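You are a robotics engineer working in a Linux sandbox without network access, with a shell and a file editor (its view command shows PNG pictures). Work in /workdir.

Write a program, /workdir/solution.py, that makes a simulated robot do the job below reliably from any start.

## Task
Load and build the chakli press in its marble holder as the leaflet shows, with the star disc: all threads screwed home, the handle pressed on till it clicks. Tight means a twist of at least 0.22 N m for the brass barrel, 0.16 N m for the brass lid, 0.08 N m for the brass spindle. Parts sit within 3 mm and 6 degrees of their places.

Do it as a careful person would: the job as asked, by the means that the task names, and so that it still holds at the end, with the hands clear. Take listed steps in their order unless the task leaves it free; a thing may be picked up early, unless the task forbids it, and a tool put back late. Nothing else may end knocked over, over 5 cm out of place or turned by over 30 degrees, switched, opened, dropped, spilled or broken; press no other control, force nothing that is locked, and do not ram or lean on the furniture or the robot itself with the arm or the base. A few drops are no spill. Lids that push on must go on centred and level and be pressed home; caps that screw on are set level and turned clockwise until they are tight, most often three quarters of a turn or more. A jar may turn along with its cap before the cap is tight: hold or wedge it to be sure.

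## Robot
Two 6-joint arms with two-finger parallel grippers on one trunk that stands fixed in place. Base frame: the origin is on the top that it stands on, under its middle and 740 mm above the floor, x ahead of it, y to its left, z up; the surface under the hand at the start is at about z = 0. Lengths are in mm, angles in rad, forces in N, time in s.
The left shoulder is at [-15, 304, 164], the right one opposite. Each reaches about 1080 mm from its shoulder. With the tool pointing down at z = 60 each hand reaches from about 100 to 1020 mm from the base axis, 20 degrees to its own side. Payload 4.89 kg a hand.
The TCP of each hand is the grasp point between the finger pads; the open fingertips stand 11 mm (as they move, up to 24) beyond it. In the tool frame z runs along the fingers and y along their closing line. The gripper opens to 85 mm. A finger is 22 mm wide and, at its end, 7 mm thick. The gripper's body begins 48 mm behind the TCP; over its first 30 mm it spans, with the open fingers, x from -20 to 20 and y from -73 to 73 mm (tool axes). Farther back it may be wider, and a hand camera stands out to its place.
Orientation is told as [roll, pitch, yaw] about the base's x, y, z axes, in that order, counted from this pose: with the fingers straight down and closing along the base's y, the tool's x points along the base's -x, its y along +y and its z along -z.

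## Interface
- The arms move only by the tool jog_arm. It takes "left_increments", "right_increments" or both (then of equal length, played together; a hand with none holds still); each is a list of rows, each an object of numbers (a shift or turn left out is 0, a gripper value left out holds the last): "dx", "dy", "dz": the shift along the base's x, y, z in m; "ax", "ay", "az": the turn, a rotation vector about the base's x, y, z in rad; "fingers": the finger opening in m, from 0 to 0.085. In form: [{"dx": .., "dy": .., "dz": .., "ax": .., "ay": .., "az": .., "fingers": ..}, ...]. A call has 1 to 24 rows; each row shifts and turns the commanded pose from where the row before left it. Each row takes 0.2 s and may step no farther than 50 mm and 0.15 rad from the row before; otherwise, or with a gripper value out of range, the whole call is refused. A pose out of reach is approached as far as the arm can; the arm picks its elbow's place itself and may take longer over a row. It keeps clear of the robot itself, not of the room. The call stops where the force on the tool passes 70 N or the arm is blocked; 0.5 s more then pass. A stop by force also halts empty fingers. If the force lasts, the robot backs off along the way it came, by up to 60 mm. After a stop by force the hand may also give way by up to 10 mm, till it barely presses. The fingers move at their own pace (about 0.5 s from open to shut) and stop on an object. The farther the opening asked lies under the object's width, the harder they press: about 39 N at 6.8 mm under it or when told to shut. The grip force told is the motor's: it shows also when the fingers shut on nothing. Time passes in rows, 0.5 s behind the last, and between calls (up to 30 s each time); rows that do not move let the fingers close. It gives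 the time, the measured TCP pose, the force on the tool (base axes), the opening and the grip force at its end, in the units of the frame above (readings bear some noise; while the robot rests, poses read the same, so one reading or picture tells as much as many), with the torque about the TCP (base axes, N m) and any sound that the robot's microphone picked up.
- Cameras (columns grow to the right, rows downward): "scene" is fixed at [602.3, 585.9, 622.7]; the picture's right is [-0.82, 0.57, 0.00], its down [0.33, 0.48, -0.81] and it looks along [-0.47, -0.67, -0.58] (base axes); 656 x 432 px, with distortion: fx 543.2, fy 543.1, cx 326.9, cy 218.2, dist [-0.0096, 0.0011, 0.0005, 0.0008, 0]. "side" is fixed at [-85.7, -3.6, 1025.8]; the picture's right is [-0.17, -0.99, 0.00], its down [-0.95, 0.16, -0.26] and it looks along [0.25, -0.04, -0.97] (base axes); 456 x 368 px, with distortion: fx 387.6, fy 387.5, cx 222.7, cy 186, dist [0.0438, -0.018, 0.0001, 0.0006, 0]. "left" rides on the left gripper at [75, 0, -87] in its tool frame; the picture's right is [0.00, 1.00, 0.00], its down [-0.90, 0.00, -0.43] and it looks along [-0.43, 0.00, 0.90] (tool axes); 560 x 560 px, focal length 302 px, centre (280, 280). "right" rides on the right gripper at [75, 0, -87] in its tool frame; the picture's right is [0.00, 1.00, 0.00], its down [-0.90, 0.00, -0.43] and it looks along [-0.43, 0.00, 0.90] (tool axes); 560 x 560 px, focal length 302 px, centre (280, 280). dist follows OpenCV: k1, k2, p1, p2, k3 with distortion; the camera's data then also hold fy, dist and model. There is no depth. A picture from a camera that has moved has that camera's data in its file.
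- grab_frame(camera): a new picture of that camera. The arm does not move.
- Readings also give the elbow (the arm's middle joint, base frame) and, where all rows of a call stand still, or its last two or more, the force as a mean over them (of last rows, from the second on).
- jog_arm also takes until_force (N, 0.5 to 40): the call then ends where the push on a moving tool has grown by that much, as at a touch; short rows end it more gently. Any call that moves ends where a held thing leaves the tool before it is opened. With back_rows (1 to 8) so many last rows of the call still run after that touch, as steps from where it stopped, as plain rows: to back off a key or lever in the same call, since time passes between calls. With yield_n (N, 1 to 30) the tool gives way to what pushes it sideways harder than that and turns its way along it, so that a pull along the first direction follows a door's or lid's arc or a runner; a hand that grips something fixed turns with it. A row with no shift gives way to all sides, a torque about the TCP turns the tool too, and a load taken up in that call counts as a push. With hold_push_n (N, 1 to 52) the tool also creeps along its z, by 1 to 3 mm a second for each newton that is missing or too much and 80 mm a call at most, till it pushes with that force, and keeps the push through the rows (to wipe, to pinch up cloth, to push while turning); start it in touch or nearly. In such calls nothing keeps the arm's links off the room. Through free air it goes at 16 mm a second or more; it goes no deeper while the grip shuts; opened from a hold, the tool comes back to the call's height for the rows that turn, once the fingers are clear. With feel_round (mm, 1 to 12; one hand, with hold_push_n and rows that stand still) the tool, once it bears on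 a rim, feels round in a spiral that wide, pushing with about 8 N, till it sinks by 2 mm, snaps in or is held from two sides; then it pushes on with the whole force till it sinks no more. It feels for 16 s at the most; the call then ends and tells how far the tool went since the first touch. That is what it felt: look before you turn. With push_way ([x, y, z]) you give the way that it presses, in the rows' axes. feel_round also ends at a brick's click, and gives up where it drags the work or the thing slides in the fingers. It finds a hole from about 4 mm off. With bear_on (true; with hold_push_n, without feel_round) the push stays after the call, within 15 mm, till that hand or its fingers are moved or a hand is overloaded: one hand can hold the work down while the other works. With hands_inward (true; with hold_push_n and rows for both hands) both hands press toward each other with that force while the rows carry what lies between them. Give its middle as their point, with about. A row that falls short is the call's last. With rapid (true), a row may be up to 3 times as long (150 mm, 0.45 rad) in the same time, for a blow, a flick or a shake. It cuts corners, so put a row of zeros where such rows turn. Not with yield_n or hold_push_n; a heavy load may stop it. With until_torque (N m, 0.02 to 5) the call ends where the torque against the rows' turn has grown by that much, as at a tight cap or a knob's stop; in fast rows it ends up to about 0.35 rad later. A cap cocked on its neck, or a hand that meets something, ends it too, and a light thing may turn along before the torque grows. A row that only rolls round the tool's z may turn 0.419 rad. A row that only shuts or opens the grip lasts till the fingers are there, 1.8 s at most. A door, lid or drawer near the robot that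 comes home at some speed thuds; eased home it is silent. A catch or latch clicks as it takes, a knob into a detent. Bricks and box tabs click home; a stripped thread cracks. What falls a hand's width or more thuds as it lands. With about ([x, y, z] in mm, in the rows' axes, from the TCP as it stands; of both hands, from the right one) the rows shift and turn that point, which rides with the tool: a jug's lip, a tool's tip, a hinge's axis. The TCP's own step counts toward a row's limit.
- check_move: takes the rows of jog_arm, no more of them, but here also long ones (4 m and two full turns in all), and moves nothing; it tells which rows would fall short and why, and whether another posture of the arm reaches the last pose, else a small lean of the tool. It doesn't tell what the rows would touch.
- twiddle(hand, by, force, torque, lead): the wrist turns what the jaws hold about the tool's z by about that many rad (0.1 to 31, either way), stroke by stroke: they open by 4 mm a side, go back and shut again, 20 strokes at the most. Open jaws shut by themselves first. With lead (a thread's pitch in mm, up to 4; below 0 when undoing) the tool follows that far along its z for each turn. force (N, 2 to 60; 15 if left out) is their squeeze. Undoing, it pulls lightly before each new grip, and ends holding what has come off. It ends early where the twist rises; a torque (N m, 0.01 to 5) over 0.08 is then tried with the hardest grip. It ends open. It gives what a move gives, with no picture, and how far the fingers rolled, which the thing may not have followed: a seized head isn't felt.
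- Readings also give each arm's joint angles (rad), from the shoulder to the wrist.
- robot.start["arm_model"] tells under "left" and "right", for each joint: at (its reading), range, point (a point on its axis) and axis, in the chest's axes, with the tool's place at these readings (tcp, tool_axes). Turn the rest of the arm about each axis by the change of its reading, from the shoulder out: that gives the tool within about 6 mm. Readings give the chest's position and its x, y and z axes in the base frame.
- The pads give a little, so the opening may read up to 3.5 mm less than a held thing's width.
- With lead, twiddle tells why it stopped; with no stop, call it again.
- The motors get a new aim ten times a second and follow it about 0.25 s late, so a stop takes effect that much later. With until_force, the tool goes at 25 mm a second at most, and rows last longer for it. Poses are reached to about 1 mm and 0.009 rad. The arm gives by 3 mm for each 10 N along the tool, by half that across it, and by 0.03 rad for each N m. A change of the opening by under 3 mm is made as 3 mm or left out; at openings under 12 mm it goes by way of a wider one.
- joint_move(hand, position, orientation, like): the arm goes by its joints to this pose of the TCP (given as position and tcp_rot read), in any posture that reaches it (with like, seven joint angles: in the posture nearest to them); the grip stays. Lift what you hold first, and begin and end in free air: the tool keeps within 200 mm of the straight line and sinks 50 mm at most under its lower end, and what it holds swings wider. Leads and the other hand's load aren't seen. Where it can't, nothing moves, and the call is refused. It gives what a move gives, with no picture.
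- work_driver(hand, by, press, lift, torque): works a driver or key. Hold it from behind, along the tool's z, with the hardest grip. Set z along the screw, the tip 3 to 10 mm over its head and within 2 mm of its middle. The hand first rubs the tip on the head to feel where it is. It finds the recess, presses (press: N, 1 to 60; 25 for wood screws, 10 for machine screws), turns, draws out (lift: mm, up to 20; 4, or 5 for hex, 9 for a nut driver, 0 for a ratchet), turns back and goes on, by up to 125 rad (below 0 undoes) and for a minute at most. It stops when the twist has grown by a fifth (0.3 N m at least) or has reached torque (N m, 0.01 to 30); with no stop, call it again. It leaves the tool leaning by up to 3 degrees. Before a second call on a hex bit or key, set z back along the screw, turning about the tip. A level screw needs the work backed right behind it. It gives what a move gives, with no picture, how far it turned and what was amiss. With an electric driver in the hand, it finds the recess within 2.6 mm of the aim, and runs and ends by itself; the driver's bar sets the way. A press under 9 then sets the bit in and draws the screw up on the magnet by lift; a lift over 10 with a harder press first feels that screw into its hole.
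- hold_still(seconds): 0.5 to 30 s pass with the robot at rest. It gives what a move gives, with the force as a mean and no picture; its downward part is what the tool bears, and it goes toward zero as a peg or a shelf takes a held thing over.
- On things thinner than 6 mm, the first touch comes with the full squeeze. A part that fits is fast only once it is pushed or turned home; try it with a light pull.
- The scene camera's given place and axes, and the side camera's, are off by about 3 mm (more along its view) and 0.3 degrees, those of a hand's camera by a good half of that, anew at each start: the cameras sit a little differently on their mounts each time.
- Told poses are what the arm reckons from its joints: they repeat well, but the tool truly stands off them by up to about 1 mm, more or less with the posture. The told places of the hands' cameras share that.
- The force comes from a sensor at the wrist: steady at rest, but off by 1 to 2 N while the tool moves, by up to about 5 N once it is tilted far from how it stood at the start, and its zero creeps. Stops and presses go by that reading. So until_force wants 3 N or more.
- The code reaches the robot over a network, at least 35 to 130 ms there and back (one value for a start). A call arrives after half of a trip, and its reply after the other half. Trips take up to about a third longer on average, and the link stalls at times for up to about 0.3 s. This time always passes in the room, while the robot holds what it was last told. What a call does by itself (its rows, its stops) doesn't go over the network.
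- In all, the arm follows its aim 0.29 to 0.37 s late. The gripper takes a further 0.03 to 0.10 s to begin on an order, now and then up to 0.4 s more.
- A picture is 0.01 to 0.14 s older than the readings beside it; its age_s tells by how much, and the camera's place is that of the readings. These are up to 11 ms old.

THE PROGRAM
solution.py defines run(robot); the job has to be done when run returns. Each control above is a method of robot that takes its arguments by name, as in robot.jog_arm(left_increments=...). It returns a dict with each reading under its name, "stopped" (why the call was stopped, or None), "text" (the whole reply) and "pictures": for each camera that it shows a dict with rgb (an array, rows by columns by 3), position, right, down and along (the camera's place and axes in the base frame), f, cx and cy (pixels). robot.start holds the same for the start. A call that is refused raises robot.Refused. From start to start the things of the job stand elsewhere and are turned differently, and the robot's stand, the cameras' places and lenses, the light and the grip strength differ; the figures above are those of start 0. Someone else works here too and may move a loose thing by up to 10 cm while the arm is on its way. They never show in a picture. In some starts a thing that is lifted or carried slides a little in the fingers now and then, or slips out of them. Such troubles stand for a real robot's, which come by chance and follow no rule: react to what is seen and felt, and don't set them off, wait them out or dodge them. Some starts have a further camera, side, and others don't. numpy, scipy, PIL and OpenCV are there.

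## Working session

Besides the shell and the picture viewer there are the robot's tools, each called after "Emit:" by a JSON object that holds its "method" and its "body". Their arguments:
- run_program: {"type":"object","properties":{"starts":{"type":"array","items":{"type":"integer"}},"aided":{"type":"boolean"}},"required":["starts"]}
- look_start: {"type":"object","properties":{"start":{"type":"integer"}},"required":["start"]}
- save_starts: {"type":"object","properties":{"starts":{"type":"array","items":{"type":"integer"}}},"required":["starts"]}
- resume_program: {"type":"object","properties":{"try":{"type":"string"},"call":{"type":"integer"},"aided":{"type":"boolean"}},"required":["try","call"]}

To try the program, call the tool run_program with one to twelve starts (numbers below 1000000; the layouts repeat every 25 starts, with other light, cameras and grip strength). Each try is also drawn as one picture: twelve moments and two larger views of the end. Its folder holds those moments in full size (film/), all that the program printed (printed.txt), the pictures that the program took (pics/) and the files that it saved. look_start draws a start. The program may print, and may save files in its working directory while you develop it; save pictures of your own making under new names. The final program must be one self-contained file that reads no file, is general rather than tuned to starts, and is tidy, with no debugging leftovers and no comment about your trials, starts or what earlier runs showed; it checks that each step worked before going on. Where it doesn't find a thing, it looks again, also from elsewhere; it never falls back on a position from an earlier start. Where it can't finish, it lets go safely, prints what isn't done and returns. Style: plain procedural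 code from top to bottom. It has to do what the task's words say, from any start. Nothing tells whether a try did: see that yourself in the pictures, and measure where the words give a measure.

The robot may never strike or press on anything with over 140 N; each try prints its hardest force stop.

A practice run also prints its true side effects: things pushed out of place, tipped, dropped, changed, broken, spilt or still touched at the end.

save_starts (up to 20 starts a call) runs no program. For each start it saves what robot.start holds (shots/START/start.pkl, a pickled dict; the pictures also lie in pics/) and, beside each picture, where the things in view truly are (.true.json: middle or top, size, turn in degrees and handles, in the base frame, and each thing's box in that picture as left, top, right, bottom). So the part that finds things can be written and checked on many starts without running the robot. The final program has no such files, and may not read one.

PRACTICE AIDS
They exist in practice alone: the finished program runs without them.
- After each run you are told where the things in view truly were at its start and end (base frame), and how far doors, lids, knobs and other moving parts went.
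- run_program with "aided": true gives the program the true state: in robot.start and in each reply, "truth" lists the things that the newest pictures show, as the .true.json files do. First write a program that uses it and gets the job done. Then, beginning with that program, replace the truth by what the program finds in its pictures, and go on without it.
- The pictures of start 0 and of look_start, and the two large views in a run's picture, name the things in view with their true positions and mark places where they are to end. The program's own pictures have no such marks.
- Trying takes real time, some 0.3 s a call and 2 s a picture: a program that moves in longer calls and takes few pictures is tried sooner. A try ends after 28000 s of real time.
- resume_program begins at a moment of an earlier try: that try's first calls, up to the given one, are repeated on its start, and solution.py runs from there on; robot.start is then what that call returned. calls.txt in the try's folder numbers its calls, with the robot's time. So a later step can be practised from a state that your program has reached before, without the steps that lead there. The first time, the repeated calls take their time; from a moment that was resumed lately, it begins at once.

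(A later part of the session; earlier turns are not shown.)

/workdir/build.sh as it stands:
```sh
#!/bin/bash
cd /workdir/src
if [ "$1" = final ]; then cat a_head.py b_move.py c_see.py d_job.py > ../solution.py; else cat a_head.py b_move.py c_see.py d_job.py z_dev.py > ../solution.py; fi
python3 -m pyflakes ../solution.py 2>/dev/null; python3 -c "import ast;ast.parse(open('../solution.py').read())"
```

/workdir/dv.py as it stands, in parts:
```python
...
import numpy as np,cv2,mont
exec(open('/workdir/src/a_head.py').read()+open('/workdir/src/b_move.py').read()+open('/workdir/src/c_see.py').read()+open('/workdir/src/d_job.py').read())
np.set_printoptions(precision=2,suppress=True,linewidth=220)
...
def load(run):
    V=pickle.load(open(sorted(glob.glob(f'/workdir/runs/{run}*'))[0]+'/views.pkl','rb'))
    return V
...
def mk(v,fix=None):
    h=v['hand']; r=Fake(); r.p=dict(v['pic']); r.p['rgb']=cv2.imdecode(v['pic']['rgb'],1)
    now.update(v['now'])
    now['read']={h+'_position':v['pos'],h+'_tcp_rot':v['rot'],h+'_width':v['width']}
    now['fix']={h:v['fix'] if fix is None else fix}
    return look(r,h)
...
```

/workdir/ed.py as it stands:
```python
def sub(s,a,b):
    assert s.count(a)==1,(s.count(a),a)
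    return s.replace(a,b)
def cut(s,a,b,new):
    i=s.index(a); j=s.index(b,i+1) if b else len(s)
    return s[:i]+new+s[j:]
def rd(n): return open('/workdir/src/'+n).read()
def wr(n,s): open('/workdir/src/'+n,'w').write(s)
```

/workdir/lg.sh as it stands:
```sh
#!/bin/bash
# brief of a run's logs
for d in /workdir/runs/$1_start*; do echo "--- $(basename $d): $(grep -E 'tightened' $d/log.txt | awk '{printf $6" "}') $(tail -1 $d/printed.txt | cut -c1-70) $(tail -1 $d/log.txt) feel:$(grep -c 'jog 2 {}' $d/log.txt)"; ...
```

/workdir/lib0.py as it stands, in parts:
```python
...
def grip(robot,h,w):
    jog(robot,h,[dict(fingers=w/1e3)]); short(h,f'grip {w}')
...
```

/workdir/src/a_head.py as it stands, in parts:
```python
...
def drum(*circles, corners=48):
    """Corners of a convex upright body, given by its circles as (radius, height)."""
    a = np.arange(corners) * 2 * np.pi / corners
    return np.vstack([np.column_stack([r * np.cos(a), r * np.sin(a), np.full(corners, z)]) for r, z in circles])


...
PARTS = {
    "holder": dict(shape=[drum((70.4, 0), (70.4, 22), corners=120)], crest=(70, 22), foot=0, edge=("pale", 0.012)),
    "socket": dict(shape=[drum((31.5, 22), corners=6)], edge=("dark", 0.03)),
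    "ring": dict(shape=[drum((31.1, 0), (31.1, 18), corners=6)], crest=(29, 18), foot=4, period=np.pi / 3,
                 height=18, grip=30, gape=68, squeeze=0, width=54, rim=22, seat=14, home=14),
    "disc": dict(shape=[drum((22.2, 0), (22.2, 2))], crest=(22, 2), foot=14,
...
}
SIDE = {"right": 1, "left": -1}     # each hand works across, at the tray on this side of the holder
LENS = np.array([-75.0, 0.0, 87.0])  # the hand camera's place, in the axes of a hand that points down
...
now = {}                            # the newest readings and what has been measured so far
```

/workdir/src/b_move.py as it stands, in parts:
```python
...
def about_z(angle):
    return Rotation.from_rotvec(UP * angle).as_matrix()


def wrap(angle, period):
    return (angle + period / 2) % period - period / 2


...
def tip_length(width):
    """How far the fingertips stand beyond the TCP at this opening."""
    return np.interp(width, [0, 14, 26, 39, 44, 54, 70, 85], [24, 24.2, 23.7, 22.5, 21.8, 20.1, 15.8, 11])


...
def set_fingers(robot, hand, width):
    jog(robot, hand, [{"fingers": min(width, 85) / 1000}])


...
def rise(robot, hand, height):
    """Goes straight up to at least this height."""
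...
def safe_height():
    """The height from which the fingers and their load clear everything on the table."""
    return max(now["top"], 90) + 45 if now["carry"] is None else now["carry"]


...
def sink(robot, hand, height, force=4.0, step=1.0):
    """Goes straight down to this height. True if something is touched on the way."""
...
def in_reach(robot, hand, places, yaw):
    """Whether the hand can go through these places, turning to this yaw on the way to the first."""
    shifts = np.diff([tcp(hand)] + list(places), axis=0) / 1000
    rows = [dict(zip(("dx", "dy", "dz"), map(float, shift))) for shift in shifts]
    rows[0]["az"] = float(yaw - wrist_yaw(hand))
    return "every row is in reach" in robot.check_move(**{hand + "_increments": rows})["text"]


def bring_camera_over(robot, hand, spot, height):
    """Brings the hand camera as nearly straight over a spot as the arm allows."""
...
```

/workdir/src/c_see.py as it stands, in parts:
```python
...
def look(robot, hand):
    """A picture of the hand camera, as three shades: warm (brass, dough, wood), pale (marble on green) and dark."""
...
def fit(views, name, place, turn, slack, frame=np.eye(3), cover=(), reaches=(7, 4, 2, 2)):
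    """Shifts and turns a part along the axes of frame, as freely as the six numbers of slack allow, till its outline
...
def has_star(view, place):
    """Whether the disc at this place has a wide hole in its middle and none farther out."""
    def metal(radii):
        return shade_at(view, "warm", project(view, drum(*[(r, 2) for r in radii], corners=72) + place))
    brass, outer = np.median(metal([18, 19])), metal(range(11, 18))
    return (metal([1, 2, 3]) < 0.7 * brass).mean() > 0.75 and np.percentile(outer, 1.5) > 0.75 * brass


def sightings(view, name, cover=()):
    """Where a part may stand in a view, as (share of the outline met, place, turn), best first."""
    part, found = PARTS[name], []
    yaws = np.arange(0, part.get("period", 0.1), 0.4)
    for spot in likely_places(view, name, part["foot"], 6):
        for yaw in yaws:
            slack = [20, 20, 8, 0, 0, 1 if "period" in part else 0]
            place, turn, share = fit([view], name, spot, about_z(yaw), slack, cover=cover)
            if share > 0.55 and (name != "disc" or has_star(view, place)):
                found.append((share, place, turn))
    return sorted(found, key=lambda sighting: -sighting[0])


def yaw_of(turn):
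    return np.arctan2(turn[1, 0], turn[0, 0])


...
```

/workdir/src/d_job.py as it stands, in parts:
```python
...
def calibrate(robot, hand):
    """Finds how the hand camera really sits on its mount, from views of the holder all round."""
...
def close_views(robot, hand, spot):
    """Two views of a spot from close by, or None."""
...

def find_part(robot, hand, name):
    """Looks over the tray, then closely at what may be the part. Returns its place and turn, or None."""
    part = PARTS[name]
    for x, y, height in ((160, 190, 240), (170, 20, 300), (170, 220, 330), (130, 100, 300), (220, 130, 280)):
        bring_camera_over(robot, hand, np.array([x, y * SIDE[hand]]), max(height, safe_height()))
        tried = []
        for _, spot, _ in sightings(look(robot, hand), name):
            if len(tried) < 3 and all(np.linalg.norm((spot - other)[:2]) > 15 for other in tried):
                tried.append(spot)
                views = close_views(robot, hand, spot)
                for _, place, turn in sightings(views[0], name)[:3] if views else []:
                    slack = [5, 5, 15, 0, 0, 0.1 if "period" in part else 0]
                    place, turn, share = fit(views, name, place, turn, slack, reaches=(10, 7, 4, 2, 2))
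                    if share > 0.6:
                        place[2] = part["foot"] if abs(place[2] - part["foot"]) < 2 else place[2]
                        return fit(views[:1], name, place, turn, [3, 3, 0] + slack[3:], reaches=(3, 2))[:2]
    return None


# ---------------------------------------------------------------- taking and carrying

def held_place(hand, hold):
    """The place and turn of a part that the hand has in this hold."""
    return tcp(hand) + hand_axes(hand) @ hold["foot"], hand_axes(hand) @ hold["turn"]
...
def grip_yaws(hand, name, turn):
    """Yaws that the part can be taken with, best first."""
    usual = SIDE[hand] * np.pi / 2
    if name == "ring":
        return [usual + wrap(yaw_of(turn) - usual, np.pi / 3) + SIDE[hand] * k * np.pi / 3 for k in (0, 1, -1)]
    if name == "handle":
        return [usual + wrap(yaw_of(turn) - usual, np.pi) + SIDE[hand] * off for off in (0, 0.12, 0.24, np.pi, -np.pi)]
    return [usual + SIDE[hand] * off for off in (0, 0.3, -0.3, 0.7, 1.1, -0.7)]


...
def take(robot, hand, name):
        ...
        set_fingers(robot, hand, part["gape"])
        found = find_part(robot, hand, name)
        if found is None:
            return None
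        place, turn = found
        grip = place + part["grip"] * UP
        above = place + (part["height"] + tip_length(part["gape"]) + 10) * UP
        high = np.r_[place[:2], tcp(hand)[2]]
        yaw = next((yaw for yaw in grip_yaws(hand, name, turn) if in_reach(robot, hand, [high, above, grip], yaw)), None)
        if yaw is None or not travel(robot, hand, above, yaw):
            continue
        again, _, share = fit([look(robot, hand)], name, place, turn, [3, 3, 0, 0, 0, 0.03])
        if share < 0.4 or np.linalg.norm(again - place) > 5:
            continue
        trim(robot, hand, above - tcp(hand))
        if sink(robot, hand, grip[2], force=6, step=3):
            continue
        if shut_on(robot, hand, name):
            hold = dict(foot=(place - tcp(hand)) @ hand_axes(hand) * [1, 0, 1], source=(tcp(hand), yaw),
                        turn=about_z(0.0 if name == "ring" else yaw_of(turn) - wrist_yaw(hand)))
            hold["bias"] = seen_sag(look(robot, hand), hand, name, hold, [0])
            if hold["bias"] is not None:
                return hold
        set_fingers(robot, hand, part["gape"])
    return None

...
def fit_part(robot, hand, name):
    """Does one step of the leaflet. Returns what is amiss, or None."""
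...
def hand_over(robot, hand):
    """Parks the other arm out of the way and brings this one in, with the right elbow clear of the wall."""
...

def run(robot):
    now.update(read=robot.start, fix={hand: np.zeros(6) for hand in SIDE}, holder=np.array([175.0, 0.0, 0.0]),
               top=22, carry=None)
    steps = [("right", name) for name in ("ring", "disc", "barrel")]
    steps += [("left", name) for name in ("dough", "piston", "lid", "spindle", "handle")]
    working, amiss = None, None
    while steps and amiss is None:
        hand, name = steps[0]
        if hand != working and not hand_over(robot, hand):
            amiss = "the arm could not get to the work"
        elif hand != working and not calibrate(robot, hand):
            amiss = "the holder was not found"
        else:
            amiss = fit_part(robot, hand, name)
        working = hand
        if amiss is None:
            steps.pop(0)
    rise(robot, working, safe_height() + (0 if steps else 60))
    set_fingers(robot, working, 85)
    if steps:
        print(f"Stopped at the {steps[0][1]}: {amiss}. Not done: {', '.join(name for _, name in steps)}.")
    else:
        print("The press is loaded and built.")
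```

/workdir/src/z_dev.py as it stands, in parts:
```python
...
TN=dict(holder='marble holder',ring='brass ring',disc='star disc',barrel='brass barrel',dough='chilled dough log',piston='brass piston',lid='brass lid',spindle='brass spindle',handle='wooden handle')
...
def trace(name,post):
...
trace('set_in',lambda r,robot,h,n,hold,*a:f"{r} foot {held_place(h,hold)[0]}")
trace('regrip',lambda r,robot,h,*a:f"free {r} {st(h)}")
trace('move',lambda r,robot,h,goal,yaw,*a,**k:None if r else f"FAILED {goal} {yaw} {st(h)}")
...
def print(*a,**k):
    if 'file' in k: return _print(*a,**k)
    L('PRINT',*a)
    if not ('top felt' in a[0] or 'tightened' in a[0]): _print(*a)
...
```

View /workdir/v/a.png

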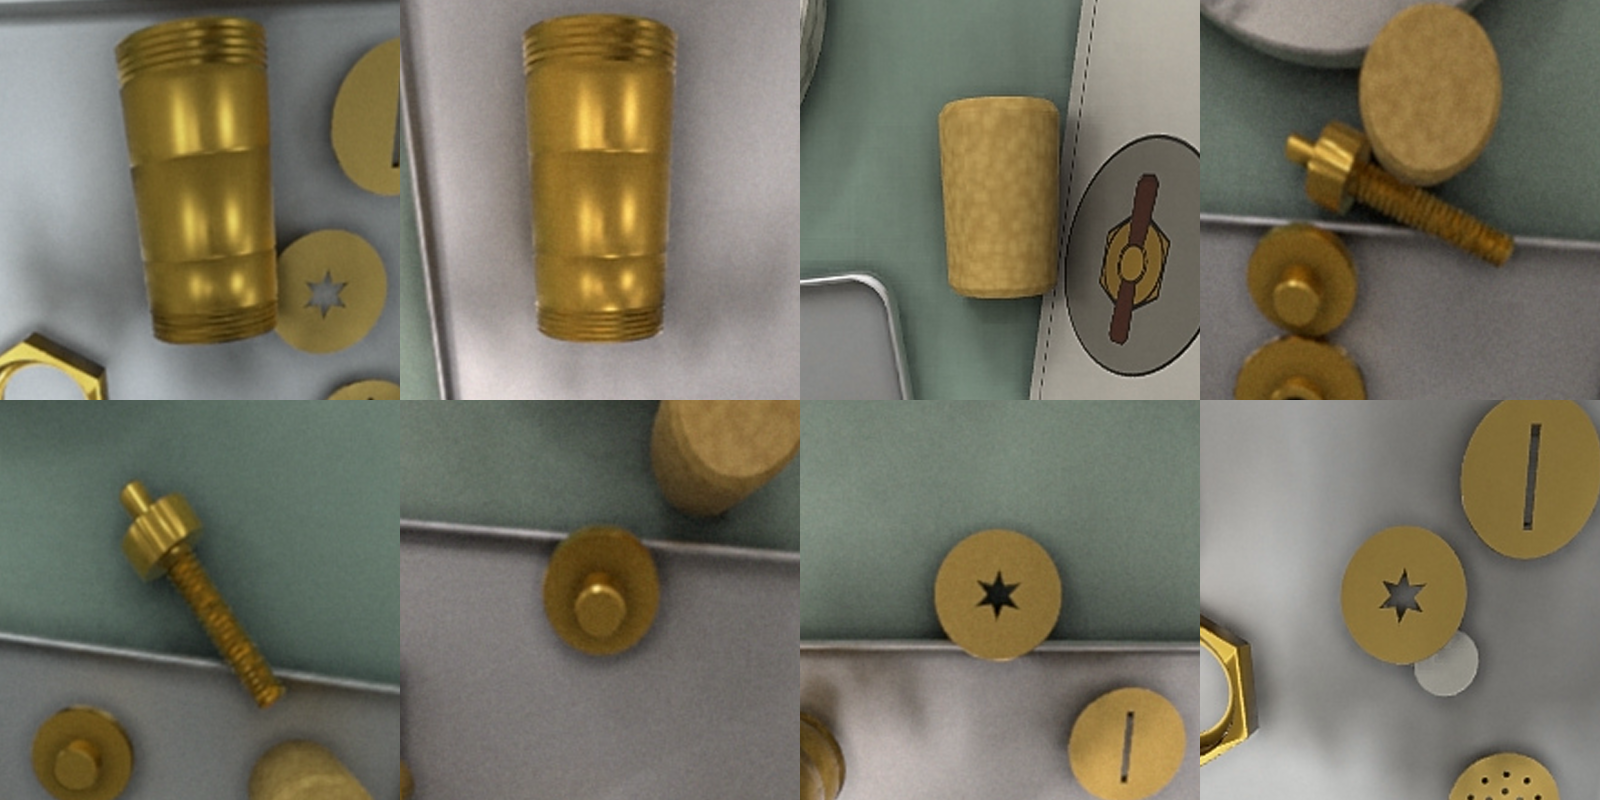

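```bash
cd /workdir && cp -r src src_bak2 && cat > e5.py <<'E'
from ed import *
s=rd('c_see.py')
s=sub(s,'''            if share > 0.55 and (name != "disc" or has_star(view, place)):''','''            if share > 0.55 and -15 < place[2] < 40 and (name != "disc" or has_star(view, place)):''')
wr('c_see.py',s)
s=rd('d_job.py')
s=cut(s,'def find_part','# ---------------------------------------------------------------- taking','''def find_part(robot, hand, name):
    """Looks over the tray, then closely at what may be the part. Returns its place and turn, or None."""
    part = PARTS[name]
    for x, y, height in ((160, 190, 240), (170, 20, 300), (170, 220, 330), (130, 100, 300), (220, 130, 280)):
        bring_camera_over(robot, hand, np.array([x, y * SIDE[hand]]), max(height, safe_height()))
        overview, tried = look(robot, hand), []
        for other in now["to do"]:
            for _, place, turn in sightings(overview, other)[:1] if other in WORK[hand] else []:
                now["seen"][other] = np.vstack(PARTS[other]["shape"]) @ turn.T + place
        for _, spot, _ in sightings(overview, name):
            if len(tried) < 3 and all(np.linalg.norm((spot - other)[:2]) > 15 for other in tried):
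                tried.append(spot)
                views = close_views(robot, hand, spot)
                for _, place, turn in sightings(views[0], name)[:3] if views else []:
                    slack = [5, 5, 15, 0, 0, 0.1 if "period" in part else 0]
                    place, turn, share = fit(views, name, place, turn, slack, reaches=(10, 7, 4, 2, 2))
                    if share > 0.6 and -4 < place[2] < 27:
                        place[2] = part["foot"] if abs(place[2] - part["foot"]) < 3 else place[2]
                        return fit(views[:1], name, place, turn, [3, 3, 0] + slack[3:], reaches=(3, 2))[:2]
    return None


''')
s=sub(s,'''    return [usual + SIDE[hand] * off for off in (0, 0.3, -0.3, 0.7, 1.1, -0.7)]
''','''    return [usual + SIDE[hand] * off for off in (0, 0.35, -0.35, 0.7, -0.7, 1.1, -1.1, 1.55, -1.55)]


def clearance(name, place, axes):
    """How far the open gripper, at this pose, stays from the press and the other parts."""
    gape = PARTS[name]["gape"]
    press = drum((70, 22), *[(27, z) for z in np.linspace(22, now["top"], 12)]) + now["holder"]
    things = [press] + [now["seen"][other] for other in now["to do"] if other in now["seen"] and other != name]
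    x, y, z = ((np.vstack(things) - place) @ axes).T
    beside = np.maximum(abs(x) - np.interp(z, [0, 25, 80], [11, 20, 45]), abs(y) - gape / 2 - np.interp(z, [-5, 28], [8, 32]))
    from_camera = np.max([abs(x - LENS[0]) - 35, abs(y) - 35, LENS[2] - 30 - z], axis=0)
    return np.minimum(np.maximum(beside, -z - tip_length(gape)), from_camera).min()
''')
s=sub(s,'''    part = PARTS[name]
    for _ in range(5):
        rise''','''    part, blocked = PARTS[name], []
    for _ in range(5):
        rise''')
s=sub(s,'''        yaw = next((yaw for yaw in grip_yaws(hand, name, turn) if in_reach(robot, hand, [high, above, grip], yaw)), None)
''','''        yaws = sorted(grip_yaws(hand, name, turn), key=lambda yaw: (sum(abs(wrap(yaw - old, np.pi)) < 0.5 for old in blocked),
                                                                    -min(clearance(name, grip, about_z(yaw)), 8)))
        yaw = next((yaw for yaw in yaws if in_reach(robot, hand, [high, above, grip], yaw)), None)
''')
s=sub(s,'''        if sink(robot, hand, grip[2], force=6, step=3):
            continue''','''        if sink(robot, hand, grip[2], force=6, step=3):
            blocked.append(yaw)
            continue''')
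s=cut(s,'def run(robot)',None,'''def run(robot):
    to_do = WORK["right"] + WORK["left"]
    now.update({"read": robot.start, "fix": {hand: np.zeros(6) for hand in SIDE}, "holder": np.array([175.0, 0.0, 0.0]),
                "top": 22, "carry": None, "to do": to_do, "seen": {}})
    working, amiss = None, None
    while to_do and amiss is None:
        hand = "right" if to_do[0] in WORK["right"] else "left"
        if hand != working and not hand_over(robot, hand):
            amiss = "the arm could not get to the work"
        elif hand != working and not calibrate(robot, hand):
            amiss = "the holder was not found"
        else:
            amiss = fit_part(robot, hand, to_do[0])
        working = hand
        if amiss is None:
            to_do.pop(0)
    rise(robot, working, safe_height() + (0 if to_do else 60))
    set_fingers(robot, working, 85)
    if to_do:
        print(f"Stopped at the {to_do[0]}: {amiss}. Not done: {', '.join(to_do)}.")
    else:
        print("The press is loaded and built.")
''')
wr('d_job.py',s)
s=rd('a_head.py')
s=sub(s,'''SIDE = {''','''WORK = {"right": ["ring", "disc", "barrel"], "left": ["dough", "piston", "lid", "spindle", "handle"]}
SIDE = {''')
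wr('a_head.py',s)
s=rd('z_dev.py')
s=sub(s,"trace('regrip'","trace('clearance',lambda r,n,p,ax:f\"{n} {yaw_of(ax):.2f} {r:.1f}\" if r<8 else None)\ntrace('regrip'")
wr('z_dev.py',s)
E
python3 e5.py && ./build.sh && cat > t9.py <<'E'
from dv import *
import time
for s in (17,20,8):
  V=[v for v in load(f'030_start{s}') if v['part']=='dough' and v['tag']=='find_part']
  v=V[0]; view=mk(v)
  for n in ('dough','piston','lid','spindle','handle'):
    t0=time.time(); r=sightings(view,n); print(s,n,round(time.time()-t0,2),[(round(a,2),b.round(0).tolist()) for a,b,c in r[:4]],v['truth'][TN[n]]['centre'])
E
python3 t9.py
```

```text
17 dough 0.09 [(np.float64(1.0), [263.0, -201.0, 2.0]), (np.float64(1.0), [263.0, -201.0, 2.0])] [261.0, -200.0, 32.0]
17 piston 0.09 [(np.float64(1.0), [186.0, -193.0, 1.0]), (np.float64(0.57), [263.0, -201.0, 8.0])] [184.0, -192.0, 16.0]
17 lid 0.1 [(np.float64(1.0), [173.0, -285.0, -2.0])] [171.0, -281.0, 16.0]
17 spindle 0.1 [(np.float64(0.8), [256.0, -298.0, -6.0])] [250.0, -293.0, 45.0]
17 handle 0.39 [(np.float64(0.96), [101.0, -232.0, -2.0]), (np.float64(0.96), [101.0, -232.0, -2.0]), (np.float64(0.96), [101.0, -232.0, -2.0]), (np.float64(0.7), [101.0, -232.0, -4.0])] [101.0, -231.0, 13.0]
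20 dough 0.1 [(np.float64(1.0), [266.0, -184.0, 4.0]), (np.float64(1.0), [266.0, -184.0, 4.0])] [267.0, -184.0, 32.0]
20 piston 0.11 [(np.float64(1.0), [189.0, -186.0, 5.0]), (np.float64(0.56), [266.0, -184.0, 9.0])] [190.0, -185.0, 16.0]
20 lid 0.11 [(np.float64(1.0), [188.0, -277.0, 2.0])] [188.0, -275.0, 16.0]
20 spindle 0.11 [(np.float64(0.8), [271.0, -280.0, -2.0])] [268.0, -277.0, 45.0]
20 handle 0.4 [(np.float64(0.94), [111.0, -235.0, 1.0]), (np.float64(0.94), [111.0, -235.0, 1.0]), (np.float64(0.94), [111.0, -235.0, 1.0])] [112.0, -234.0, 13.0]
8 dough 0.11 [(np.float64(1.0), [188.0, -170.0, 6.0])] [188.0, -169.0, 32.0]
8 piston 0.1 [(np.float64(1.0), [112.0, -177.0, 7.0])] [111.0, -177.0, 16.0]
8 lid 0.11 [(np.float64(1.0), [117.0, -269.0, 2.0])] [117.0, -267.0, 16.0]
8 spindle 0.12 [(np.float64(0.84), [198.0, -264.0, 1.0])] [197.0, -262.0, 45.0]
8 handle 0.39 [(np.float64(0.99), [36.0, -233.0, 0.0]), (np.float64(0.99), [36.0, -233.0, 0.0]), (np.float64(0.99), [36.0, -233.0, 0.0]), (np.float64(0.99), [36.0, -233.0, 0.0])] [38.0, -232.0, 13.0]
```

```bash
cd /workdir && cat > e5.py <<'E'
from ed import *
s=rd('d_job.py')
s=sub(s,'''@ turn.T + place
        for _, spot''','''@ turn.T + np.r_[place[:2], max(place[2], 4)]
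        for _, spot''')
wr('d_job.py',s)
E
python3 e5.py && ./build.sh
```

```text
(no output)
```

Emit:
{"method": "run_program", "body": {"starts": [25,26,27,28,29,30,31,32,33,34,35,36], "aided": true}}

```text
start 25: the program ran to its end; ended at 732 s after 434 calls; force stops 0; side effects: none; picture: runs/031_start25/film.png
truly, at the start (base frame, mm): marble holder middle [182.0, 2.0, 11.0], turned -83.0 degrees; brass ring middle [239.0, 269.0, 13.0], turned -90.0 degrees; star disc middle [130.0, 227.0, 15.0], turned -90.0 degrees; chilled dough log middle [248.0, -195.0, 32.0], turned -92.0 degrees; brass piston middle [171.0, -192.0, 16.0], turned -92.0 degrees; brass barrel middle [239.0, 182.0, 47.0], turned -90.0 degrees; brass lid middle [164.0, -282.0, 16.0], turned -92.0 degrees; brass spindle middle [244.0, -288.0, 45.0], turned -92.0 degrees; wooden handle middle [91.0, -237.0, 13.0], turned -92.0 degrees; press leaflet middle [483.0, -21.0, 133.0], turned -96.0 degrees; spindle tray middle [171.0, -240.0, 13.0], turned -92.0 degrees
truly, at the end (base frame, mm): marble holder middle [181.0, 0.0, 11.0], turned -80.0 degrees; brass ring middle [181.0, 0.0, 23.0], turned -79.0 degrees; star disc middle [180.0, -1.0, 18.0], turned -89.0 degrees; chilled dough log middle [180.0, -1.0, 47.0], turned -90.0 degrees; brass piston middle [180.0, 0.0, 87.0], turned -91.0 degrees; brass barrel middle [181.0, 0.0, 61.0], turned -89.0 degrees; brass lid middle [181.0, 0.0, 106.0], turned -129.0 degrees; brass spindle middle [181.0, 0.0, 145.0], turned -89.0 degrees; wooden handle middle [181.0, 0.0, 183.0], turned -80.0 degrees; ribbon disc middle [105.0, 172.0, 15.0], turned -90.0 degrees; press leaflet middle [483.0, -21.0,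 133.0], turned -96.0 degrees; disc tray middle [177.0, 227.0, 7.0], turned -90.0 degrees; spindle tray middle [171.0, -240.0, 13.0], turned -92.0 degrees; sev disc middle [105.0, 282.0, 15.0], turned -90.0 degrees
The press is loaded and built.

start 26: the program ran to its end; ended at 785 s after 486 calls; force stops 0; side effects: none; picture: runs/031_start26/film.png
truly, at the start (base frame, mm): marble holder middle [189.0, -9.0, 11.0], turned -58.0 degrees; brass ring middle [241.0, 273.0, 13.0], turned -88.0 degrees; star disc middle [133.0, 227.0, 15.0], turned -88.0 degrees; chilled dough log middle [260.0, -174.0, 32.0], turned -92.0 degrees; brass piston middle [183.0, -171.0, 16.0], turned -92.0 degrees; brass barrel middle [244.0, 186.0, 47.0], turned -88.0 degrees; brass lid middle [176.0, -261.0, 16.0], turned -92.0 degrees; brass spindle middle [256.0, -267.0, 45.0], turned -92.0 degrees; wooden handle middle [103.0, -216.0, 13.0], turned -92.0 degrees; press leaflet middle [455.0, 19.0, 133.0], turned -94.0 degrees; spindle tray middle [183.0, -219.0, 13.0], turned -92.0 degrees
truly, at the end (base frame, mm): marble holder middle [188.0, -9.0, 11.0], turned -58.0 degrees; brass ring middle [188.0, -9.0, 23.0], turned -120.0 degrees; star disc middle [189.0, -10.0, 18.0], turned -86.0 degrees; chilled dough log middle [189.0, -9.0, 47.0], turned -93.0 degrees; brass piston middle [188.0, -8.0, 87.0], turned -96.0 degrees; brass barrel middle [188.0, -9.0, 61.0], turned -99.0 degrees; brass lid middle [188.0, -9.0, 106.0], turned -135.0 degrees; brass spindle middle [188.0, -9.0, 145.0], turned -93.0 degrees; wooden handle middle [188.0, -9.0, 183.0], turned -117.0 degrees; press leaflet middle [455.0, 19.0, 133.0], turned -94.0 degrees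; ribbon disc middle [111.0, 171.0, 15.0], turned -88.0 degrees; spindle tray middle [183.0, -219.0, 13.0], turned -92.0 degrees; disc tray middle [180.0, 229.0, 7.0], turned -88.0 degrees; sev disc middle [106.0, 281.0, 15.0], turned -88.0 degrees
The press is loaded and built.

start 27: the program ran to its end; ended at 187 s after 128 calls; force stops 0; side effects: none; picture: runs/031_start27/film.png
truly, at the start (base frame, mm): marble holder middle [173.0, 17.0, 11.0], turned -101.0 degrees; brass ring middle [223.0, 288.0, 13.0], turned -97.0 degrees; star disc middle [110.0, 260.0, 15.0], turned -97.0 degrees; chilled dough log middle [264.0, -184.0, 32.0], turned -92.0 degrees; brass piston middle [187.0, -181.0, 16.0], turned -92.0 degrees; brass barrel middle [212.0, 202.0, 47.0], turned -97.0 degrees; brass lid middle [181.0, -271.0, 16.0], turned -92.0 degrees; brass spindle middle [261.0, -277.0, 45.0], turned -92.0 degrees; wooden handle middle [108.0, -226.0, 13.0], turned -92.0 degrees; press leaflet middle [442.0, -11.0, 133.0], turned -90.0 degrees; spindle tray middle [187.0, -229.0, 13.0], turned -92.0 degrees
truly, at the end (base frame, mm): marble holder middle [169.0, 14.0, 11.0], turned -98.0 degrees; brass ring middle [211.0, 201.0, 13.0], turned -97.0 degrees; star disc middle [213.0, 200.0, 8.0], turned -98.0 degrees; chilled dough log middle [264.0, -184.0, 32.0], turned -92.0 degrees; brass piston middle [187.0, -181.0, 16.0], turned -92.0 degrees; brass barrel middle [211.0, 201.0, 57.0], turned -101.0 degrees; brass lid middle [181.0, -271.0, 16.0], turned -92.0 degrees; brass spindle middle [261.0, -277.0, 45.0], turned -92.0 degrees; wooden handle middle [108.0, -226.0, 13.0], turned -92.0 degrees; disc tray middle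 [156.0, 254.0, 7.0], turned -97.0 degrees; ribbon disc middle [78.0, 208.0, 15.0], turned -97.0 degrees; sev disc middle [92.0, 318.0, 15.0], turned -97.0 degrees; press leaflet middle [442.0, -11.0, 133.0], turned -90.0 degrees; napkin middle [315.0, 493.0, 20.0], its own corners [[324.0, 507.0, 1.0], [218.0, 437.0, 3.0], [215.0, 533.0, 8.0], [319.0, 468.0, 54.0]], 19% lying open
Stopped at the barrel: it would not go into its place. Not done: barrel, dough, piston, lid, spindle, handle.

start 28: the program ran to its end; ended at 686 s after 429 calls; force stops 0; side effects: none; picture: runs/031_start28/film.png
truly, at the start (base frame, mm): marble holder middle [139.0, 5.0, 11.0], turned -84.0 degrees; brass ring middle [172.0, 270.0, 13.0], turned -91.0 degrees; star disc middle [62.0, 230.0, 15.0], turned -91.0 degrees; chilled dough log middle [214.0, -189.0, 32.0], turned -96.0 degrees; brass piston middle [137.0, -181.0, 16.0], turned -96.0 degrees; brass barrel middle [170.0, 183.0, 47.0], turned -91.0 degrees; brass lid middle [124.0, -270.0, 16.0], turned -96.0 degrees; brass spindle middle [203.0, -282.0, 45.0], turned -96.0 degrees; wooden handle middle [54.0, -220.0, 13.0], turned -96.0 degrees; press leaflet middle [393.0, 0.0, 133.0], turned -93.0 degrees; spindle tray middle [134.0, -229.0, 13.0], turned -96.0 degrees
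truly, at the end (base frame, mm): marble holder middle [139.0, 5.0, 11.0], turned -84.0 degrees; brass ring middle [139.0, 5.0, 23.0], turned -86.0 degrees; star disc middle [138.0, 5.0, 18.0], turned -94.0 degrees; chilled dough log middle [139.0, 4.0, 47.0], turned -100.0 degrees; brass piston middle [140.0, 4.0, 87.0], turned -100.0 degrees; brass barrel middle [139.0, 5.0, 61.0], turned -105.0 degrees; brass lid middle [139.0, 4.0, 106.0], turned -139.0 degrees; brass spindle middle [139.0, 4.0, 145.0], turned -96.0 degrees; wooden handle middle [139.0, 4.0, 183.0], turned -83.0 degrees; press leaflet middle [393.0, 0.0, 133.0], turned -93.0 degrees; ribbon disc middle [36.0, 176.0, 15.0], turned -91.0 degrees; disc tray middle [109.0, 229.0, 7.0], turned -91.0 degrees; spindle tray middle [134.0, -229.0, 13.0], turned -96.0 degrees; sev disc middle [39.0, 286.0, 15.0], turned -91.0 degrees
The press is loaded and built.

start 29: the program ran to its end; ended at 760 s after 455 calls; force stops 0; side effects: none; picture: runs/031_start29/film.png
truly, at the start (base frame, mm): marble holder middle [150.0, -6.0, 11.0], turned -91.0 degrees; brass ring middle [180.0, 269.0, 13.0], turned -90.0 degrees; star disc middle [71.0, 227.0, 15.0], turned -90.0 degrees; chilled dough log middle [210.0, -179.0, 32.0], turned -94.0 degrees; brass piston middle [133.0, -174.0, 16.0], turned -94.0 degrees; brass barrel middle [180.0, 182.0, 47.0], turned -90.0 degrees; brass lid middle [124.0, -263.0, 16.0], turned -94.0 degrees; brass spindle middle [204.0, -272.0, 45.0], turned -94.0 degrees; wooden handle middle [52.0, -216.0, 13.0], turned -94.0 degrees; press leaflet middle [411.0, 31.0, 133.0], turned -86.0 degrees; spindle tray middle [132.0, -222.0, 13.0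], turned -94.0 degrees
truly, at the end (base frame, mm): marble holder middle [152.0, -11.0, 11.0], turned -90.0 degrees; brass ring middle [152.0, -11.0, 23.0], turned -90.0 degrees; star disc middle [151.0, -10.0, 18.0], turned -91.0 degrees; chilled dough log middle [152.0, -11.0, 47.0], turned -94.0 degrees; brass piston middle [152.0, -11.0, 87.0], turned -95.0 degrees; brass barrel middle [152.0, -11.0, 61.0], turned -101.0 degrees; brass lid middle [152.0, -11.0, 106.0], turned -134.0 degrees; brass spindle middle [152.0, -11.0, 145.0], turned -92.0 degrees; wooden handle middle [152.0, -11.0, 183.0], turned -89.0 degrees; press leaflet middle [411.0, 31.0, 133.0], turned -86.0 degrees; ribbon disc middle [46.0, 172.0, 15.0], turned -90.0 degrees; spindle tray middle [132.0, -222.0, 13.0], turned -94.0 degrees; disc tray middle [118.0, 227.0, 7.0], turned -90.0 degrees; sev disc middle [46.0, 282.0, 15.0], turned -90.0 degrees
The press is loaded and built.

start 30: the program ran to its end; ended at 670 s after 418 calls; force stops 0; side effects: none; picture: runs/031_start30/film.png
truly, at the start (base frame, mm): marble holder middle [174.0, -14.0, 11.0], turned -111.0 degrees; brass ring middle [235.0, 267.0, 13.0], turned -86.0 degrees; star disc middle [130.0, 217.0, 15.0], turned -86.0 degrees; chilled dough log middle [238.0, -172.0, 32.0], turned -85.0 degrees; brass piston middle [161.0, -178.0, 16.0], turned -85.0 degrees; brass barrel middle [242.0, 180.0, 47.0], turned -86.0 degrees; brass lid middle [165.0, -268.0, 16.0], turned -85.0 degrees; brass spindle middle [245.0, -265.0, 45.0], turned -85.0 degrees; wooden handle middle [87.0, -232.0, 13.0], turned -85.0 degrees; press leaflet middle [480.0, -27.0, 133.0], turned -95.0 degrees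; spindle tray middle [167.0, -226.0, 13.0], turned -85.0 degrees
truly, at the end (base frame, mm): marble holder middle [174.0, -14.0, 11.0], turned -112.0 degrees; brass ring middle [174.0, -14.0, 23.0], turned -113.0 degrees; star disc middle [173.0, -14.0, 18.0], turned -86.0 degrees; chilled dough log middle [175.0, -14.0, 47.0], turned -84.0 degrees; brass piston middle [175.0, -14.0, 87.0], turned -84.0 degrees; brass barrel middle [174.0, -14.0, 61.0], turned -98.0 degrees; brass lid middle [174.0, -14.0, 106.0], turned -52.0 degrees; brass spindle middle [174.0, -14.0, 145.0], turned -85.0 degrees; wooden handle middle [174.0, -14.0, 183.0], turned -111.0 degrees; ribbon disc middle [109.0, 160.0, 15.0], turned -86.0 degrees; spindle tray middle [167.0, -226.0, 13.0], turned -85.0 degrees; press leaflet middle [480.0, -27.0, 133.0], turned -95.0 degrees; disc tray middle [176.0, 220.0, 7.0], turned -86.0 degrees; sev disc middle [101.0, 270.0, 15.0], turned -86.0 degrees
The press is loaded and built.

start 31: the program ran to its end; ended at 649 s after 433 calls; force stops 0; side effects: none; picture: runs/031_start31/film.png
truly, at the start (base frame, mm): marble holder middle [146.0, 22.0, 11.0], turned -73.0 degrees; brass ring middle [169.0, 289.0, 13.0], turned -88.0 degrees; star disc middle [62.0, 243.0, 15.0], turned -88.0 degrees; chilled dough log middle [177.0, -167.0, 32.0], turned -80.0 degrees; brass piston middle [102.0, -181.0, 16.0], turned -80.0 degrees; brass barrel middle [172.0, 202.0, 47.0], turned -88.0 degrees; brass lid middle [114.0, -270.0, 16.0], turned -80.0 degrees; brass spindle middle [194.0, -259.0, 45.0], turned -80.0 degrees; wooden handle middle [33.0, -241.0, 13.0], turned -80.0 degrees; press leaflet middle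 [437.0, -6.0, 133.0], turned -99.0 degrees; spindle tray middle [112.0, -227.0, 13.0], turned -80.0 degrees
truly, at the end (base frame, mm): marble holder middle [146.0, 22.0, 11.0], turned -73.0 degrees; brass ring middle [146.0, 22.0, 23.0], turned -75.0 degrees; star disc middle [145.0, 22.0, 18.0], turned -90.0 degrees; chilled dough log middle [146.0, 22.0, 47.0], turned -77.0 degrees; brass piston middle [145.0, 23.0, 87.0], turned -79.0 degrees; brass barrel middle [146.0, 22.0, 61.0], turned -101.0 degrees; brass lid middle [146.0, 22.0, 106.0], turned -41.0 degrees; brass spindle middle [146.0, 22.0, 145.0], turned -80.0 degrees; wooden handle middle [146.0, 22.0, 183.0], turned -72.0 degrees; ribbon disc middle [39.0, 188.0, 15.0], turned -88.0 degrees; press leaflet middle [437.0, -6.0, 133.0], turned -99.0 degrees; disc tray middle [109.0, 245.0, 7.0], turned -88.0 degrees; spindle tray middle [112.0, -227.0, 13.0], turned -80.0 degrees; sev disc middle [35.0, 298.0, 15.0], turned -88.0 degrees
The press is loaded and built.

start 32: the program ran to its end; ended at 83 s after 52 calls; force stops 0; side effects: none; picture: runs/031_start32/film.png
truly, at the start (base frame, mm): marble holder middle [146.0, 2.0, 11.0], turned -89.0 degrees; brass ring middle [172.0, 279.0, 13.0], turned -94.0 degrees; star disc middle [61.0, 244.0, 15.0], turned -94.0 degrees; chilled dough log middle [202.0, -170.0, 32.0], turned -78.0 degrees; brass piston middle [127.0, -186.0, 16.0], turned -78.0 degrees; brass barrel middle [167.0, 193.0, 47.0], turned -94.0 degrees; brass lid middle [143.0, -275.0, 16.0], turned -78.0 degrees; brass spindle middle [222.0, -261.0, 45.0], turned -78.0 degrees; wooden handle middle [61.0, -249.0, 13.0], turned -78.0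 degrees; press leaflet middle [406.0, 23.0, 133.0], turned -93.0 degrees; spindle tray middle [139.0, -232.0, 13.0], turned -78.0 degrees
truly, at the end (base frame, mm): marble holder middle [146.0, 2.0, 11.0], turned -89.0 degrees; brass ring middle [146.0, 0.0, 27.0], turned -88.0 degrees; star disc middle [61.0, 244.0, 15.0], turned -94.0 degrees; chilled dough log middle [202.0, -170.0, 32.0], turned -78.0 degrees; brass piston middle [127.0, -186.0, 16.0], turned -78.0 degrees; brass barrel middle [167.0, 193.0, 47.0], turned -94.0 degrees; brass lid middle [143.0, -275.0, 16.0], turned -78.0 degrees; brass spindle middle [222.0, -261.0, 45.0], turned -78.0 degrees; wooden handle middle [61.0, -249.0, 13.0], turned -78.0 degrees; ribbon disc middle [33.0, 191.0, 15.0], turned -94.0 degrees; press leaflet middle [406.0, 23.0, 133.0], turned -93.0 degrees; spindle tray middle [139.0, -232.0, 13.0], turned -78.0 degrees; disc tray middle [108.0, 241.0, 7.0], turned -94.0 degrees; sev disc middle [39.0, 301.0, 15.0], turned -94.0 degrees
Stopped at the ring: it is not at its height. Not done: ring, disc, barrel, dough, piston, lid, spindle, handle.

start 33: the program ran to its end; ended at 687 s after 441 calls; force stops 0; side effects: none; picture: runs/031_start33/film.png
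truly, at the start (base frame, mm): marble holder middle [152.0, -25.0, 11.0], turned -94.0 degrees; brass ring middle [180.0, 269.0, 13.0], turned -90.0 degrees; star disc middle [71.0, 227.0, 15.0], turned -90.0 degrees; chilled dough log middle [188.0, -169.0, 32.0], turned -84.0 degrees; brass piston middle [111.0, -177.0, 16.0], turned -84.0 degrees; brass barrel middle [180.0, 182.0, 47.0], turned -90.0 degrees; brass lid middle [117.0, -267.0, 16.0], turned -84.0 degrees; brass spindle middle [197.0, -262.0, 45.0], turned -84.0 degrees; wooden handle middle [38.0, -232.0, 13.0], turned -84.0 degrees; press leaflet middle [401.0, 1.0, 133.0], turned -96.0 degrees; spindle tray middle [118.0, -224.0, 13.0], turned -84.0 degrees
truly, at the end (base frame, mm): marble holder middle [153.0, -26.0, 11.0], turned -95.0 degrees; brass ring middle [153.0, -26.0, 23.0], turned -157.0 degrees; star disc middle [154.0, -26.0, 18.0], turned -96.0 degrees; chilled dough log middle [153.0, -26.0, 47.0], turned -77.0 degrees; brass piston middle [152.0, -26.0, 87.0], turned -80.0 degrees; brass barrel middle [153.0, -26.0, 61.0], turned -102.0 degrees; brass lid middle [153.0, -26.0, 106.0], turned -46.0 degrees; brass spindle middle [153.0, -26.0, 145.0], turned -84.0 degrees; wooden handle middle [153.0, -26.0, 183.0], turned -95.0 degrees; press leaflet middle [401.0, 1.0, 133.0], turned -96.0 degrees; spindle tray middle [118.0, -224.0, 13.0], turned -84.0 degrees; ribbon disc middle [46.0, 172.0, 15.0], turned -90.0 degrees; disc tray middle [118.0, 227.0, 7.0], turned -90.0 degrees; sev disc middle [46.0, 282.0, 15.0], turned -90.0 degrees
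The press is loaded and built.

start 34: the program ran to its end; ended at 716 s after 429 calls; force stops 0; side effects: none; picture: runs/031_start34/film.png
truly, at the start (base frame, mm): marble holder middle [136.0, 11.0, 11.0], turned -92.0 degrees; brass ring middle [187.0, 266.0, 13.0], turned -89.0 degrees; star disc middle [78.0, 223.0, 15.0], turned -89.0 degrees; chilled dough log middle [197.0, -171.0, 32.0], turned -91.0 degrees; brass piston middle [120.0, -169.0, 16.0], turned -91.0 degrees; brass barrel middle [188.0, 179.0, 47.0], turned -89.0 degrees; brass lid middle [115.0, -259.0, 16.0], turned -91.0 degrees; brass spindle middle [195.0, -264.0, 45.0], turned -91.0 degrees; wooden handle middle [41.0, -215.0, 13.0], turned -91.0 degrees; press leaflet middle [400.0, 6.0, 133.0], turned -92.0 degrees
truly, at the end (base frame, mm): marble holder middle [137.0, 11.0, 11.0], turned -93.0 degrees; brass ring middle [137.0, 11.0, 23.0], turned -92.0 degrees; star disc middle [137.0, 11.0, 18.0], turned -89.0 degrees; chilled dough log middle [138.0, 12.0, 47.0], turned -89.0 degrees; brass piston middle [137.0, 10.0, 87.0], turned -97.0 degrees; brass barrel middle [137.0, 11.0, 61.0], turned -98.0 degrees; brass lid middle [137.0, 11.0, 106.0], turned -133.0 degrees; brass spindle middle [137.0, 11.0, 145.0], turned -89.0 degrees; wooden handle middle [137.0, 11.0, 183.0], turned -92.0 degrees; press leaflet middle [400.0, 6.0, 133.0], turned -92.0 degrees; ribbon disc middle [54.0, 168.0, 15.0], turned -89.0 degrees; disc tray middle [125.0, 224.0, 7.0], turned -89.0 degrees; spindle tray middle [121.0, -217.0, 13.0], turned -91.0 degrees; sev disc middle [53.0, 278.0, 15.0], turned -89.0 degrees
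The press is loaded and built.

start 35: the program ran to its end; ended at 665 s after 418 calls; force stops 0; side effects: none; picture: runs/031_start35/film.png
truly, at the start (base frame, mm): marble holder middle [182.0, 9.0, 11.0], turned -70.0 degrees; brass ring middle [229.0, 273.0, 13.0], turned -86.0 degrees; star disc middle [123.0, 224.0, 15.0], turned -86.0 degrees; chilled dough log middle [264.0, -173.0, 32.0], turned -90.0 degrees; brass piston middle [187.0, -173.0, 16.0], turned -90.0 degrees; brass barrel middle [235.0, 186.0, 47.0], turned -86.0 degrees; brass lid middle [184.0, -263.0, 16.0], turned -90.0 degrees; brass spindle middle [264.0, -266.0, 45.0], turned -90.0 degrees; wooden handle middle [109.0, -222.0, 13.0], turned -90.0 degrees; press leaflet middle [458.0, 7.0, 133.0], turned -87.0 degrees; spindle tray middle [189.0, -221.0, 13.0], turned -90.0 degrees
truly, at the end (base frame, mm): marble holder middle [182.0, 9.0, 11.0], turned -71.0 degrees; brass ring middle [182.0, 9.0, 23.0], turned -73.0 degrees; star disc middle [183.0, 9.0, 18.0], turned -88.0 degrees; chilled dough log middle [182.0, 8.0, 47.0], turned -89.0 degrees; brass piston middle [182.0, 9.0, 87.0], turned -89.0 degrees; brass barrel middle [182.0, 9.0, 61.0], turned -98.0 degrees; brass lid middle [182.0, 9.0, 106.0], turned -130.0 degrees; brass spindle middle [182.0, 9.0, 145.0], turned -90.0 degrees; wooden handle middle [182.0, 9.0, 183.0], turned -70.0 degrees; ribbon disc middle [102.0, 168.0, 15.0], turned -86.0 degrees; press leaflet middle [458.0, 7.0, 133.0], turned -87.0 degrees; disc tray middle [170.0, 227.0, 7.0], turned -86.0 degrees; spindle tray middle [189.0, -221.0, 13.0], turned -90.0 degrees; sev disc middle [95.0, 278.0, 15.0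], turned -86.0 degrees
The press is loaded and built.

start 36: the program ran to its end; ended at 681 s after 450 calls; force stops 0; side effects: none; picture: runs/031_start36/film.png
truly, at the start (base frame, mm): marble holder middle [179.0, 2.0, 11.0], turned -109.0 degrees; brass ring middle [220.0, 281.0, 13.0], turned -89.0 degrees; star disc middle [112.0, 237.0, 15.0], turned -89.0 degrees; chilled dough log middle [263.0, -174.0, 32.0], turned -94.0 degrees; brass piston middle [186.0, -169.0, 16.0], turned -94.0 degrees; brass barrel middle [222.0, 194.0, 47.0], turned -89.0 degrees; brass lid middle [176.0, -258.0, 16.0], turned -94.0 degrees; brass spindle middle [256.0, -267.0, 45.0], turned -94.0 degrees; wooden handle middle [105.0, -211.0, 13.0], turned -94.0 degrees; press leaflet middle [481.0, -17.0, 133.0], turned -94.0 degrees; spindle tray middle [184.0, -217.0, 13.0], turned -94.0 degrees
truly, at the end (base frame, mm): marble holder middle [180.0, 1.0, 11.0], turned -110.0 degrees; brass ring middle [180.0, 1.0, 23.0], turned -108.0 degrees; star disc middle [180.0, 1.0, 18.0], turned -87.0 degrees; chilled dough log middle [180.0, 0.0, 47.0], turned -92.0 degrees; brass piston middle [181.0, 2.0, 87.0], turned -97.0 degrees; brass barrel middle [180.0, 1.0, 61.0], turned -96.0 degrees; brass lid middle [180.0, 1.0, 106.0], turned -133.0 degrees; brass spindle middle [180.0, 1.0, 145.0], turned -97.0 degrees; wooden handle middle [180.0, 1.0, 183.0], turned -109.0 degrees; ribbon disc middle [88.0, 181.0, 15.0], turned -89.0 degrees; press leaflet middle [481.0, -17.0, 133.0], turned -94.0 degrees; spindle tray middle [184.0, -217.0, 13.0], turned -94.0 degrees; disc tray middle [159.0, 238.0, 7.0], turned -89.0 degrees; sev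 disc middle [86.0, 291.0, 15.0], turned -89.0 degrees
The press is loaded and built.
```

```bash
cd /workdir && ./lg.sh 031 6
```

```text
--- 031_start25: 0.36 0.41 0.31  The press is loaded and built. [434] END t 731.7 feel:4
[107] follow_slide True NOTE slide barrel foot0 [ -0.82 0. -75.49] foot [ -0.82 0. -77. ] TRUE (([ 0.17, -0.07, -77.1 ]), 1) p[180.0, 74.9, 134.6] w44.7 g36.7
--- 031_start26: 0.42 0.36 0.30  The press is loaded and built. [486] END t 784.7 feel:4
[41] follow_slide True NOTE slide ring foot0 [ 0.54 -0. -29.97] foot [ 0.54 -0. -29.97] TRUE (([ -3.14, -0.09, -26.49]), 0) p[189.9, 66.1, 140.5] w54.0 g35.5
[46] set_in False foot [189.84 -7.37 16.74]
[50] follow_slide True NOTE slide ring foot0 [ 0.54 -0. -29.97] foot [ 0.54 -0. -29.97] TRUE (([ -2.53, -0.4 , -25.09]), 1) p[189.6, 66.5, 139.1] w54.0 g35.7
[250] jog 6 {'dz': 0.02} p[182.3, -169.8, 104.6] w0.0 g28.6 the held thing left the tool; 
[254] follow_slide False NOTE slide piston foot0 [ 0.81 0. -37.1 ] foot [ 0.81 0. -37.1 ] TRUE (([ 87.07, -3.03, -157.19]), 0) p[187.6, -83.8, 161.1] w0.0 g29.1
--- 031_start27:  Stopped at the barrel: it would not go into its place. Not done: barre [128] END t 186.8 feel:2
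[46] !!MOVED marble holder [173.0, 17.0, 11.0] -101.0 -> [169.0, 14.0, 11.0] -98.0 0 [0.0, 22.0]
[106] follow_slide True NOTE slide barrel foot0 [ 0.08 -0. -75.9 ] foot [ 0.08 -0. -81.31] TRUE (([ 0.51, 0.1 , -80.9 ]), 0) p[167.1, 88.3, 134.4] w44.0 g28.6
[111] set_in False foot [168.87 14.68 28.1 ]
[112] !!MOVED brass ring [169.0, 14.0, 23.0] -96.0 -> [171.0, 13.0, 46.0] -97.0 1 [36.0, 55.0]
[112] !!MOVED star disc [171.0, 14.0, 18.0] -97.0 -> [172.0, 13.0, 41.0] -97.0 1 [39.0, 42.0]
[113] !!MOVED brass ring [171.0, 13.0, 46.0] -97.0 -> [171.0, 14.0, 50.0] -97.0 1 [40.0, 59.0]
--- 031_start28: 0.43 0.43 0.35  The press is loaded and built. [429] END t 686.1 feel:0
--- 031_start29: 0.45 0.41 0.36  The press is loaded and built. [455] END t 760.4 feel:2
[54] !!MOVED marble holder [150.0, -6.0, 11.0] -91.0 -> [151.0, -12.0, 11.0] -90.0 0 [0.0, 22.0]
[250] jog 6 {'dz': 0.02} p[125.8, -263.3, 130.2] w0.0 g23.9 the held thing left the tool; 
[254] follow_slide False NOTE slide lid foot0 [ -0.9 0. -23.3] foot [ -0.9 0. -23.3] TRUE (([ 176.09, -28.07, -143.68]), 0) p[152.8, -85.8, 147.6] w0.0 g24.4
--- 031_start30: 0.36 0.34 0.20  The press is loaded and built. [418] END t 669.7 feel:0
[244] follow_slide True NOTE slide lid foot0 [ 0.38 -0. -23.5 ] foot [ 0.38 -0. -25.33] TRUE (([ -1. , -0.14, -24. ]), 0) p[173.2, -88.0, 147.0] w52.8 g32.2
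--- 031_start31: 0.41 0.44 0.20  The press is loaded and built. [433] END t 649.0 feel:1
--- 031_start32:  Stopped at the ring: it is not at its height. Not done: ring, disc, ba [52] END t 82.6 feel:0
[41] follow_slide True NOTE slide ring foot0 [ 0.15 -0. -29.88] foot [ 0.15 -0. -32.72] TRUE (([ -4. , -0.49, -23.5 ]), 0) p[146.5, 77.0, 139.5] w54.4 g31.0
--- 031_start33: 0.39 0.43 0.26  The press is loaded and built. [441] END t 686.7 feel:1
[38] jog 6 {'dz': 0.0177} p[179.7, 268.6, 140.9] w0.4 g8.8 the held thing left the tool; 
[41] follow_slide False NOTE slide ring foot0 [ -0.45 -0. -30. ] foot [ -0.45 -0. -30. ] TRUE (([ 219.27, -21.39, -137.34]), 0) p[150.3, 49.2, 140.2] w0.0 g21.1
--- 031_start34: 0.40 0.39 0.19  The press is loaded and built. [429] END t 716.1 feel:4
--- 031_start35: 0.40 0.29 0.22  The press is loaded and built. [418] END t 664.6 feel:0
--- 031_start36: 0.36 0.43 0.21  The press is loaded and built. [450] END t 680.5 feel:2
[101] jog 4 {'dz': 0.0138} p[224.2, 194.8, 134.6] w0.0 g24.1 the held thing left the tool; 
[104] follow_slide False NOTE slide barrel foot0 [ -0.62 0. -75.7 ] foot [ -0.62 0. -75.7 ] TRUE (([ 118.27, -41.32, -130.72]), 0) p[181.2, 76.8, 135.1] w0.0 g24.7
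```

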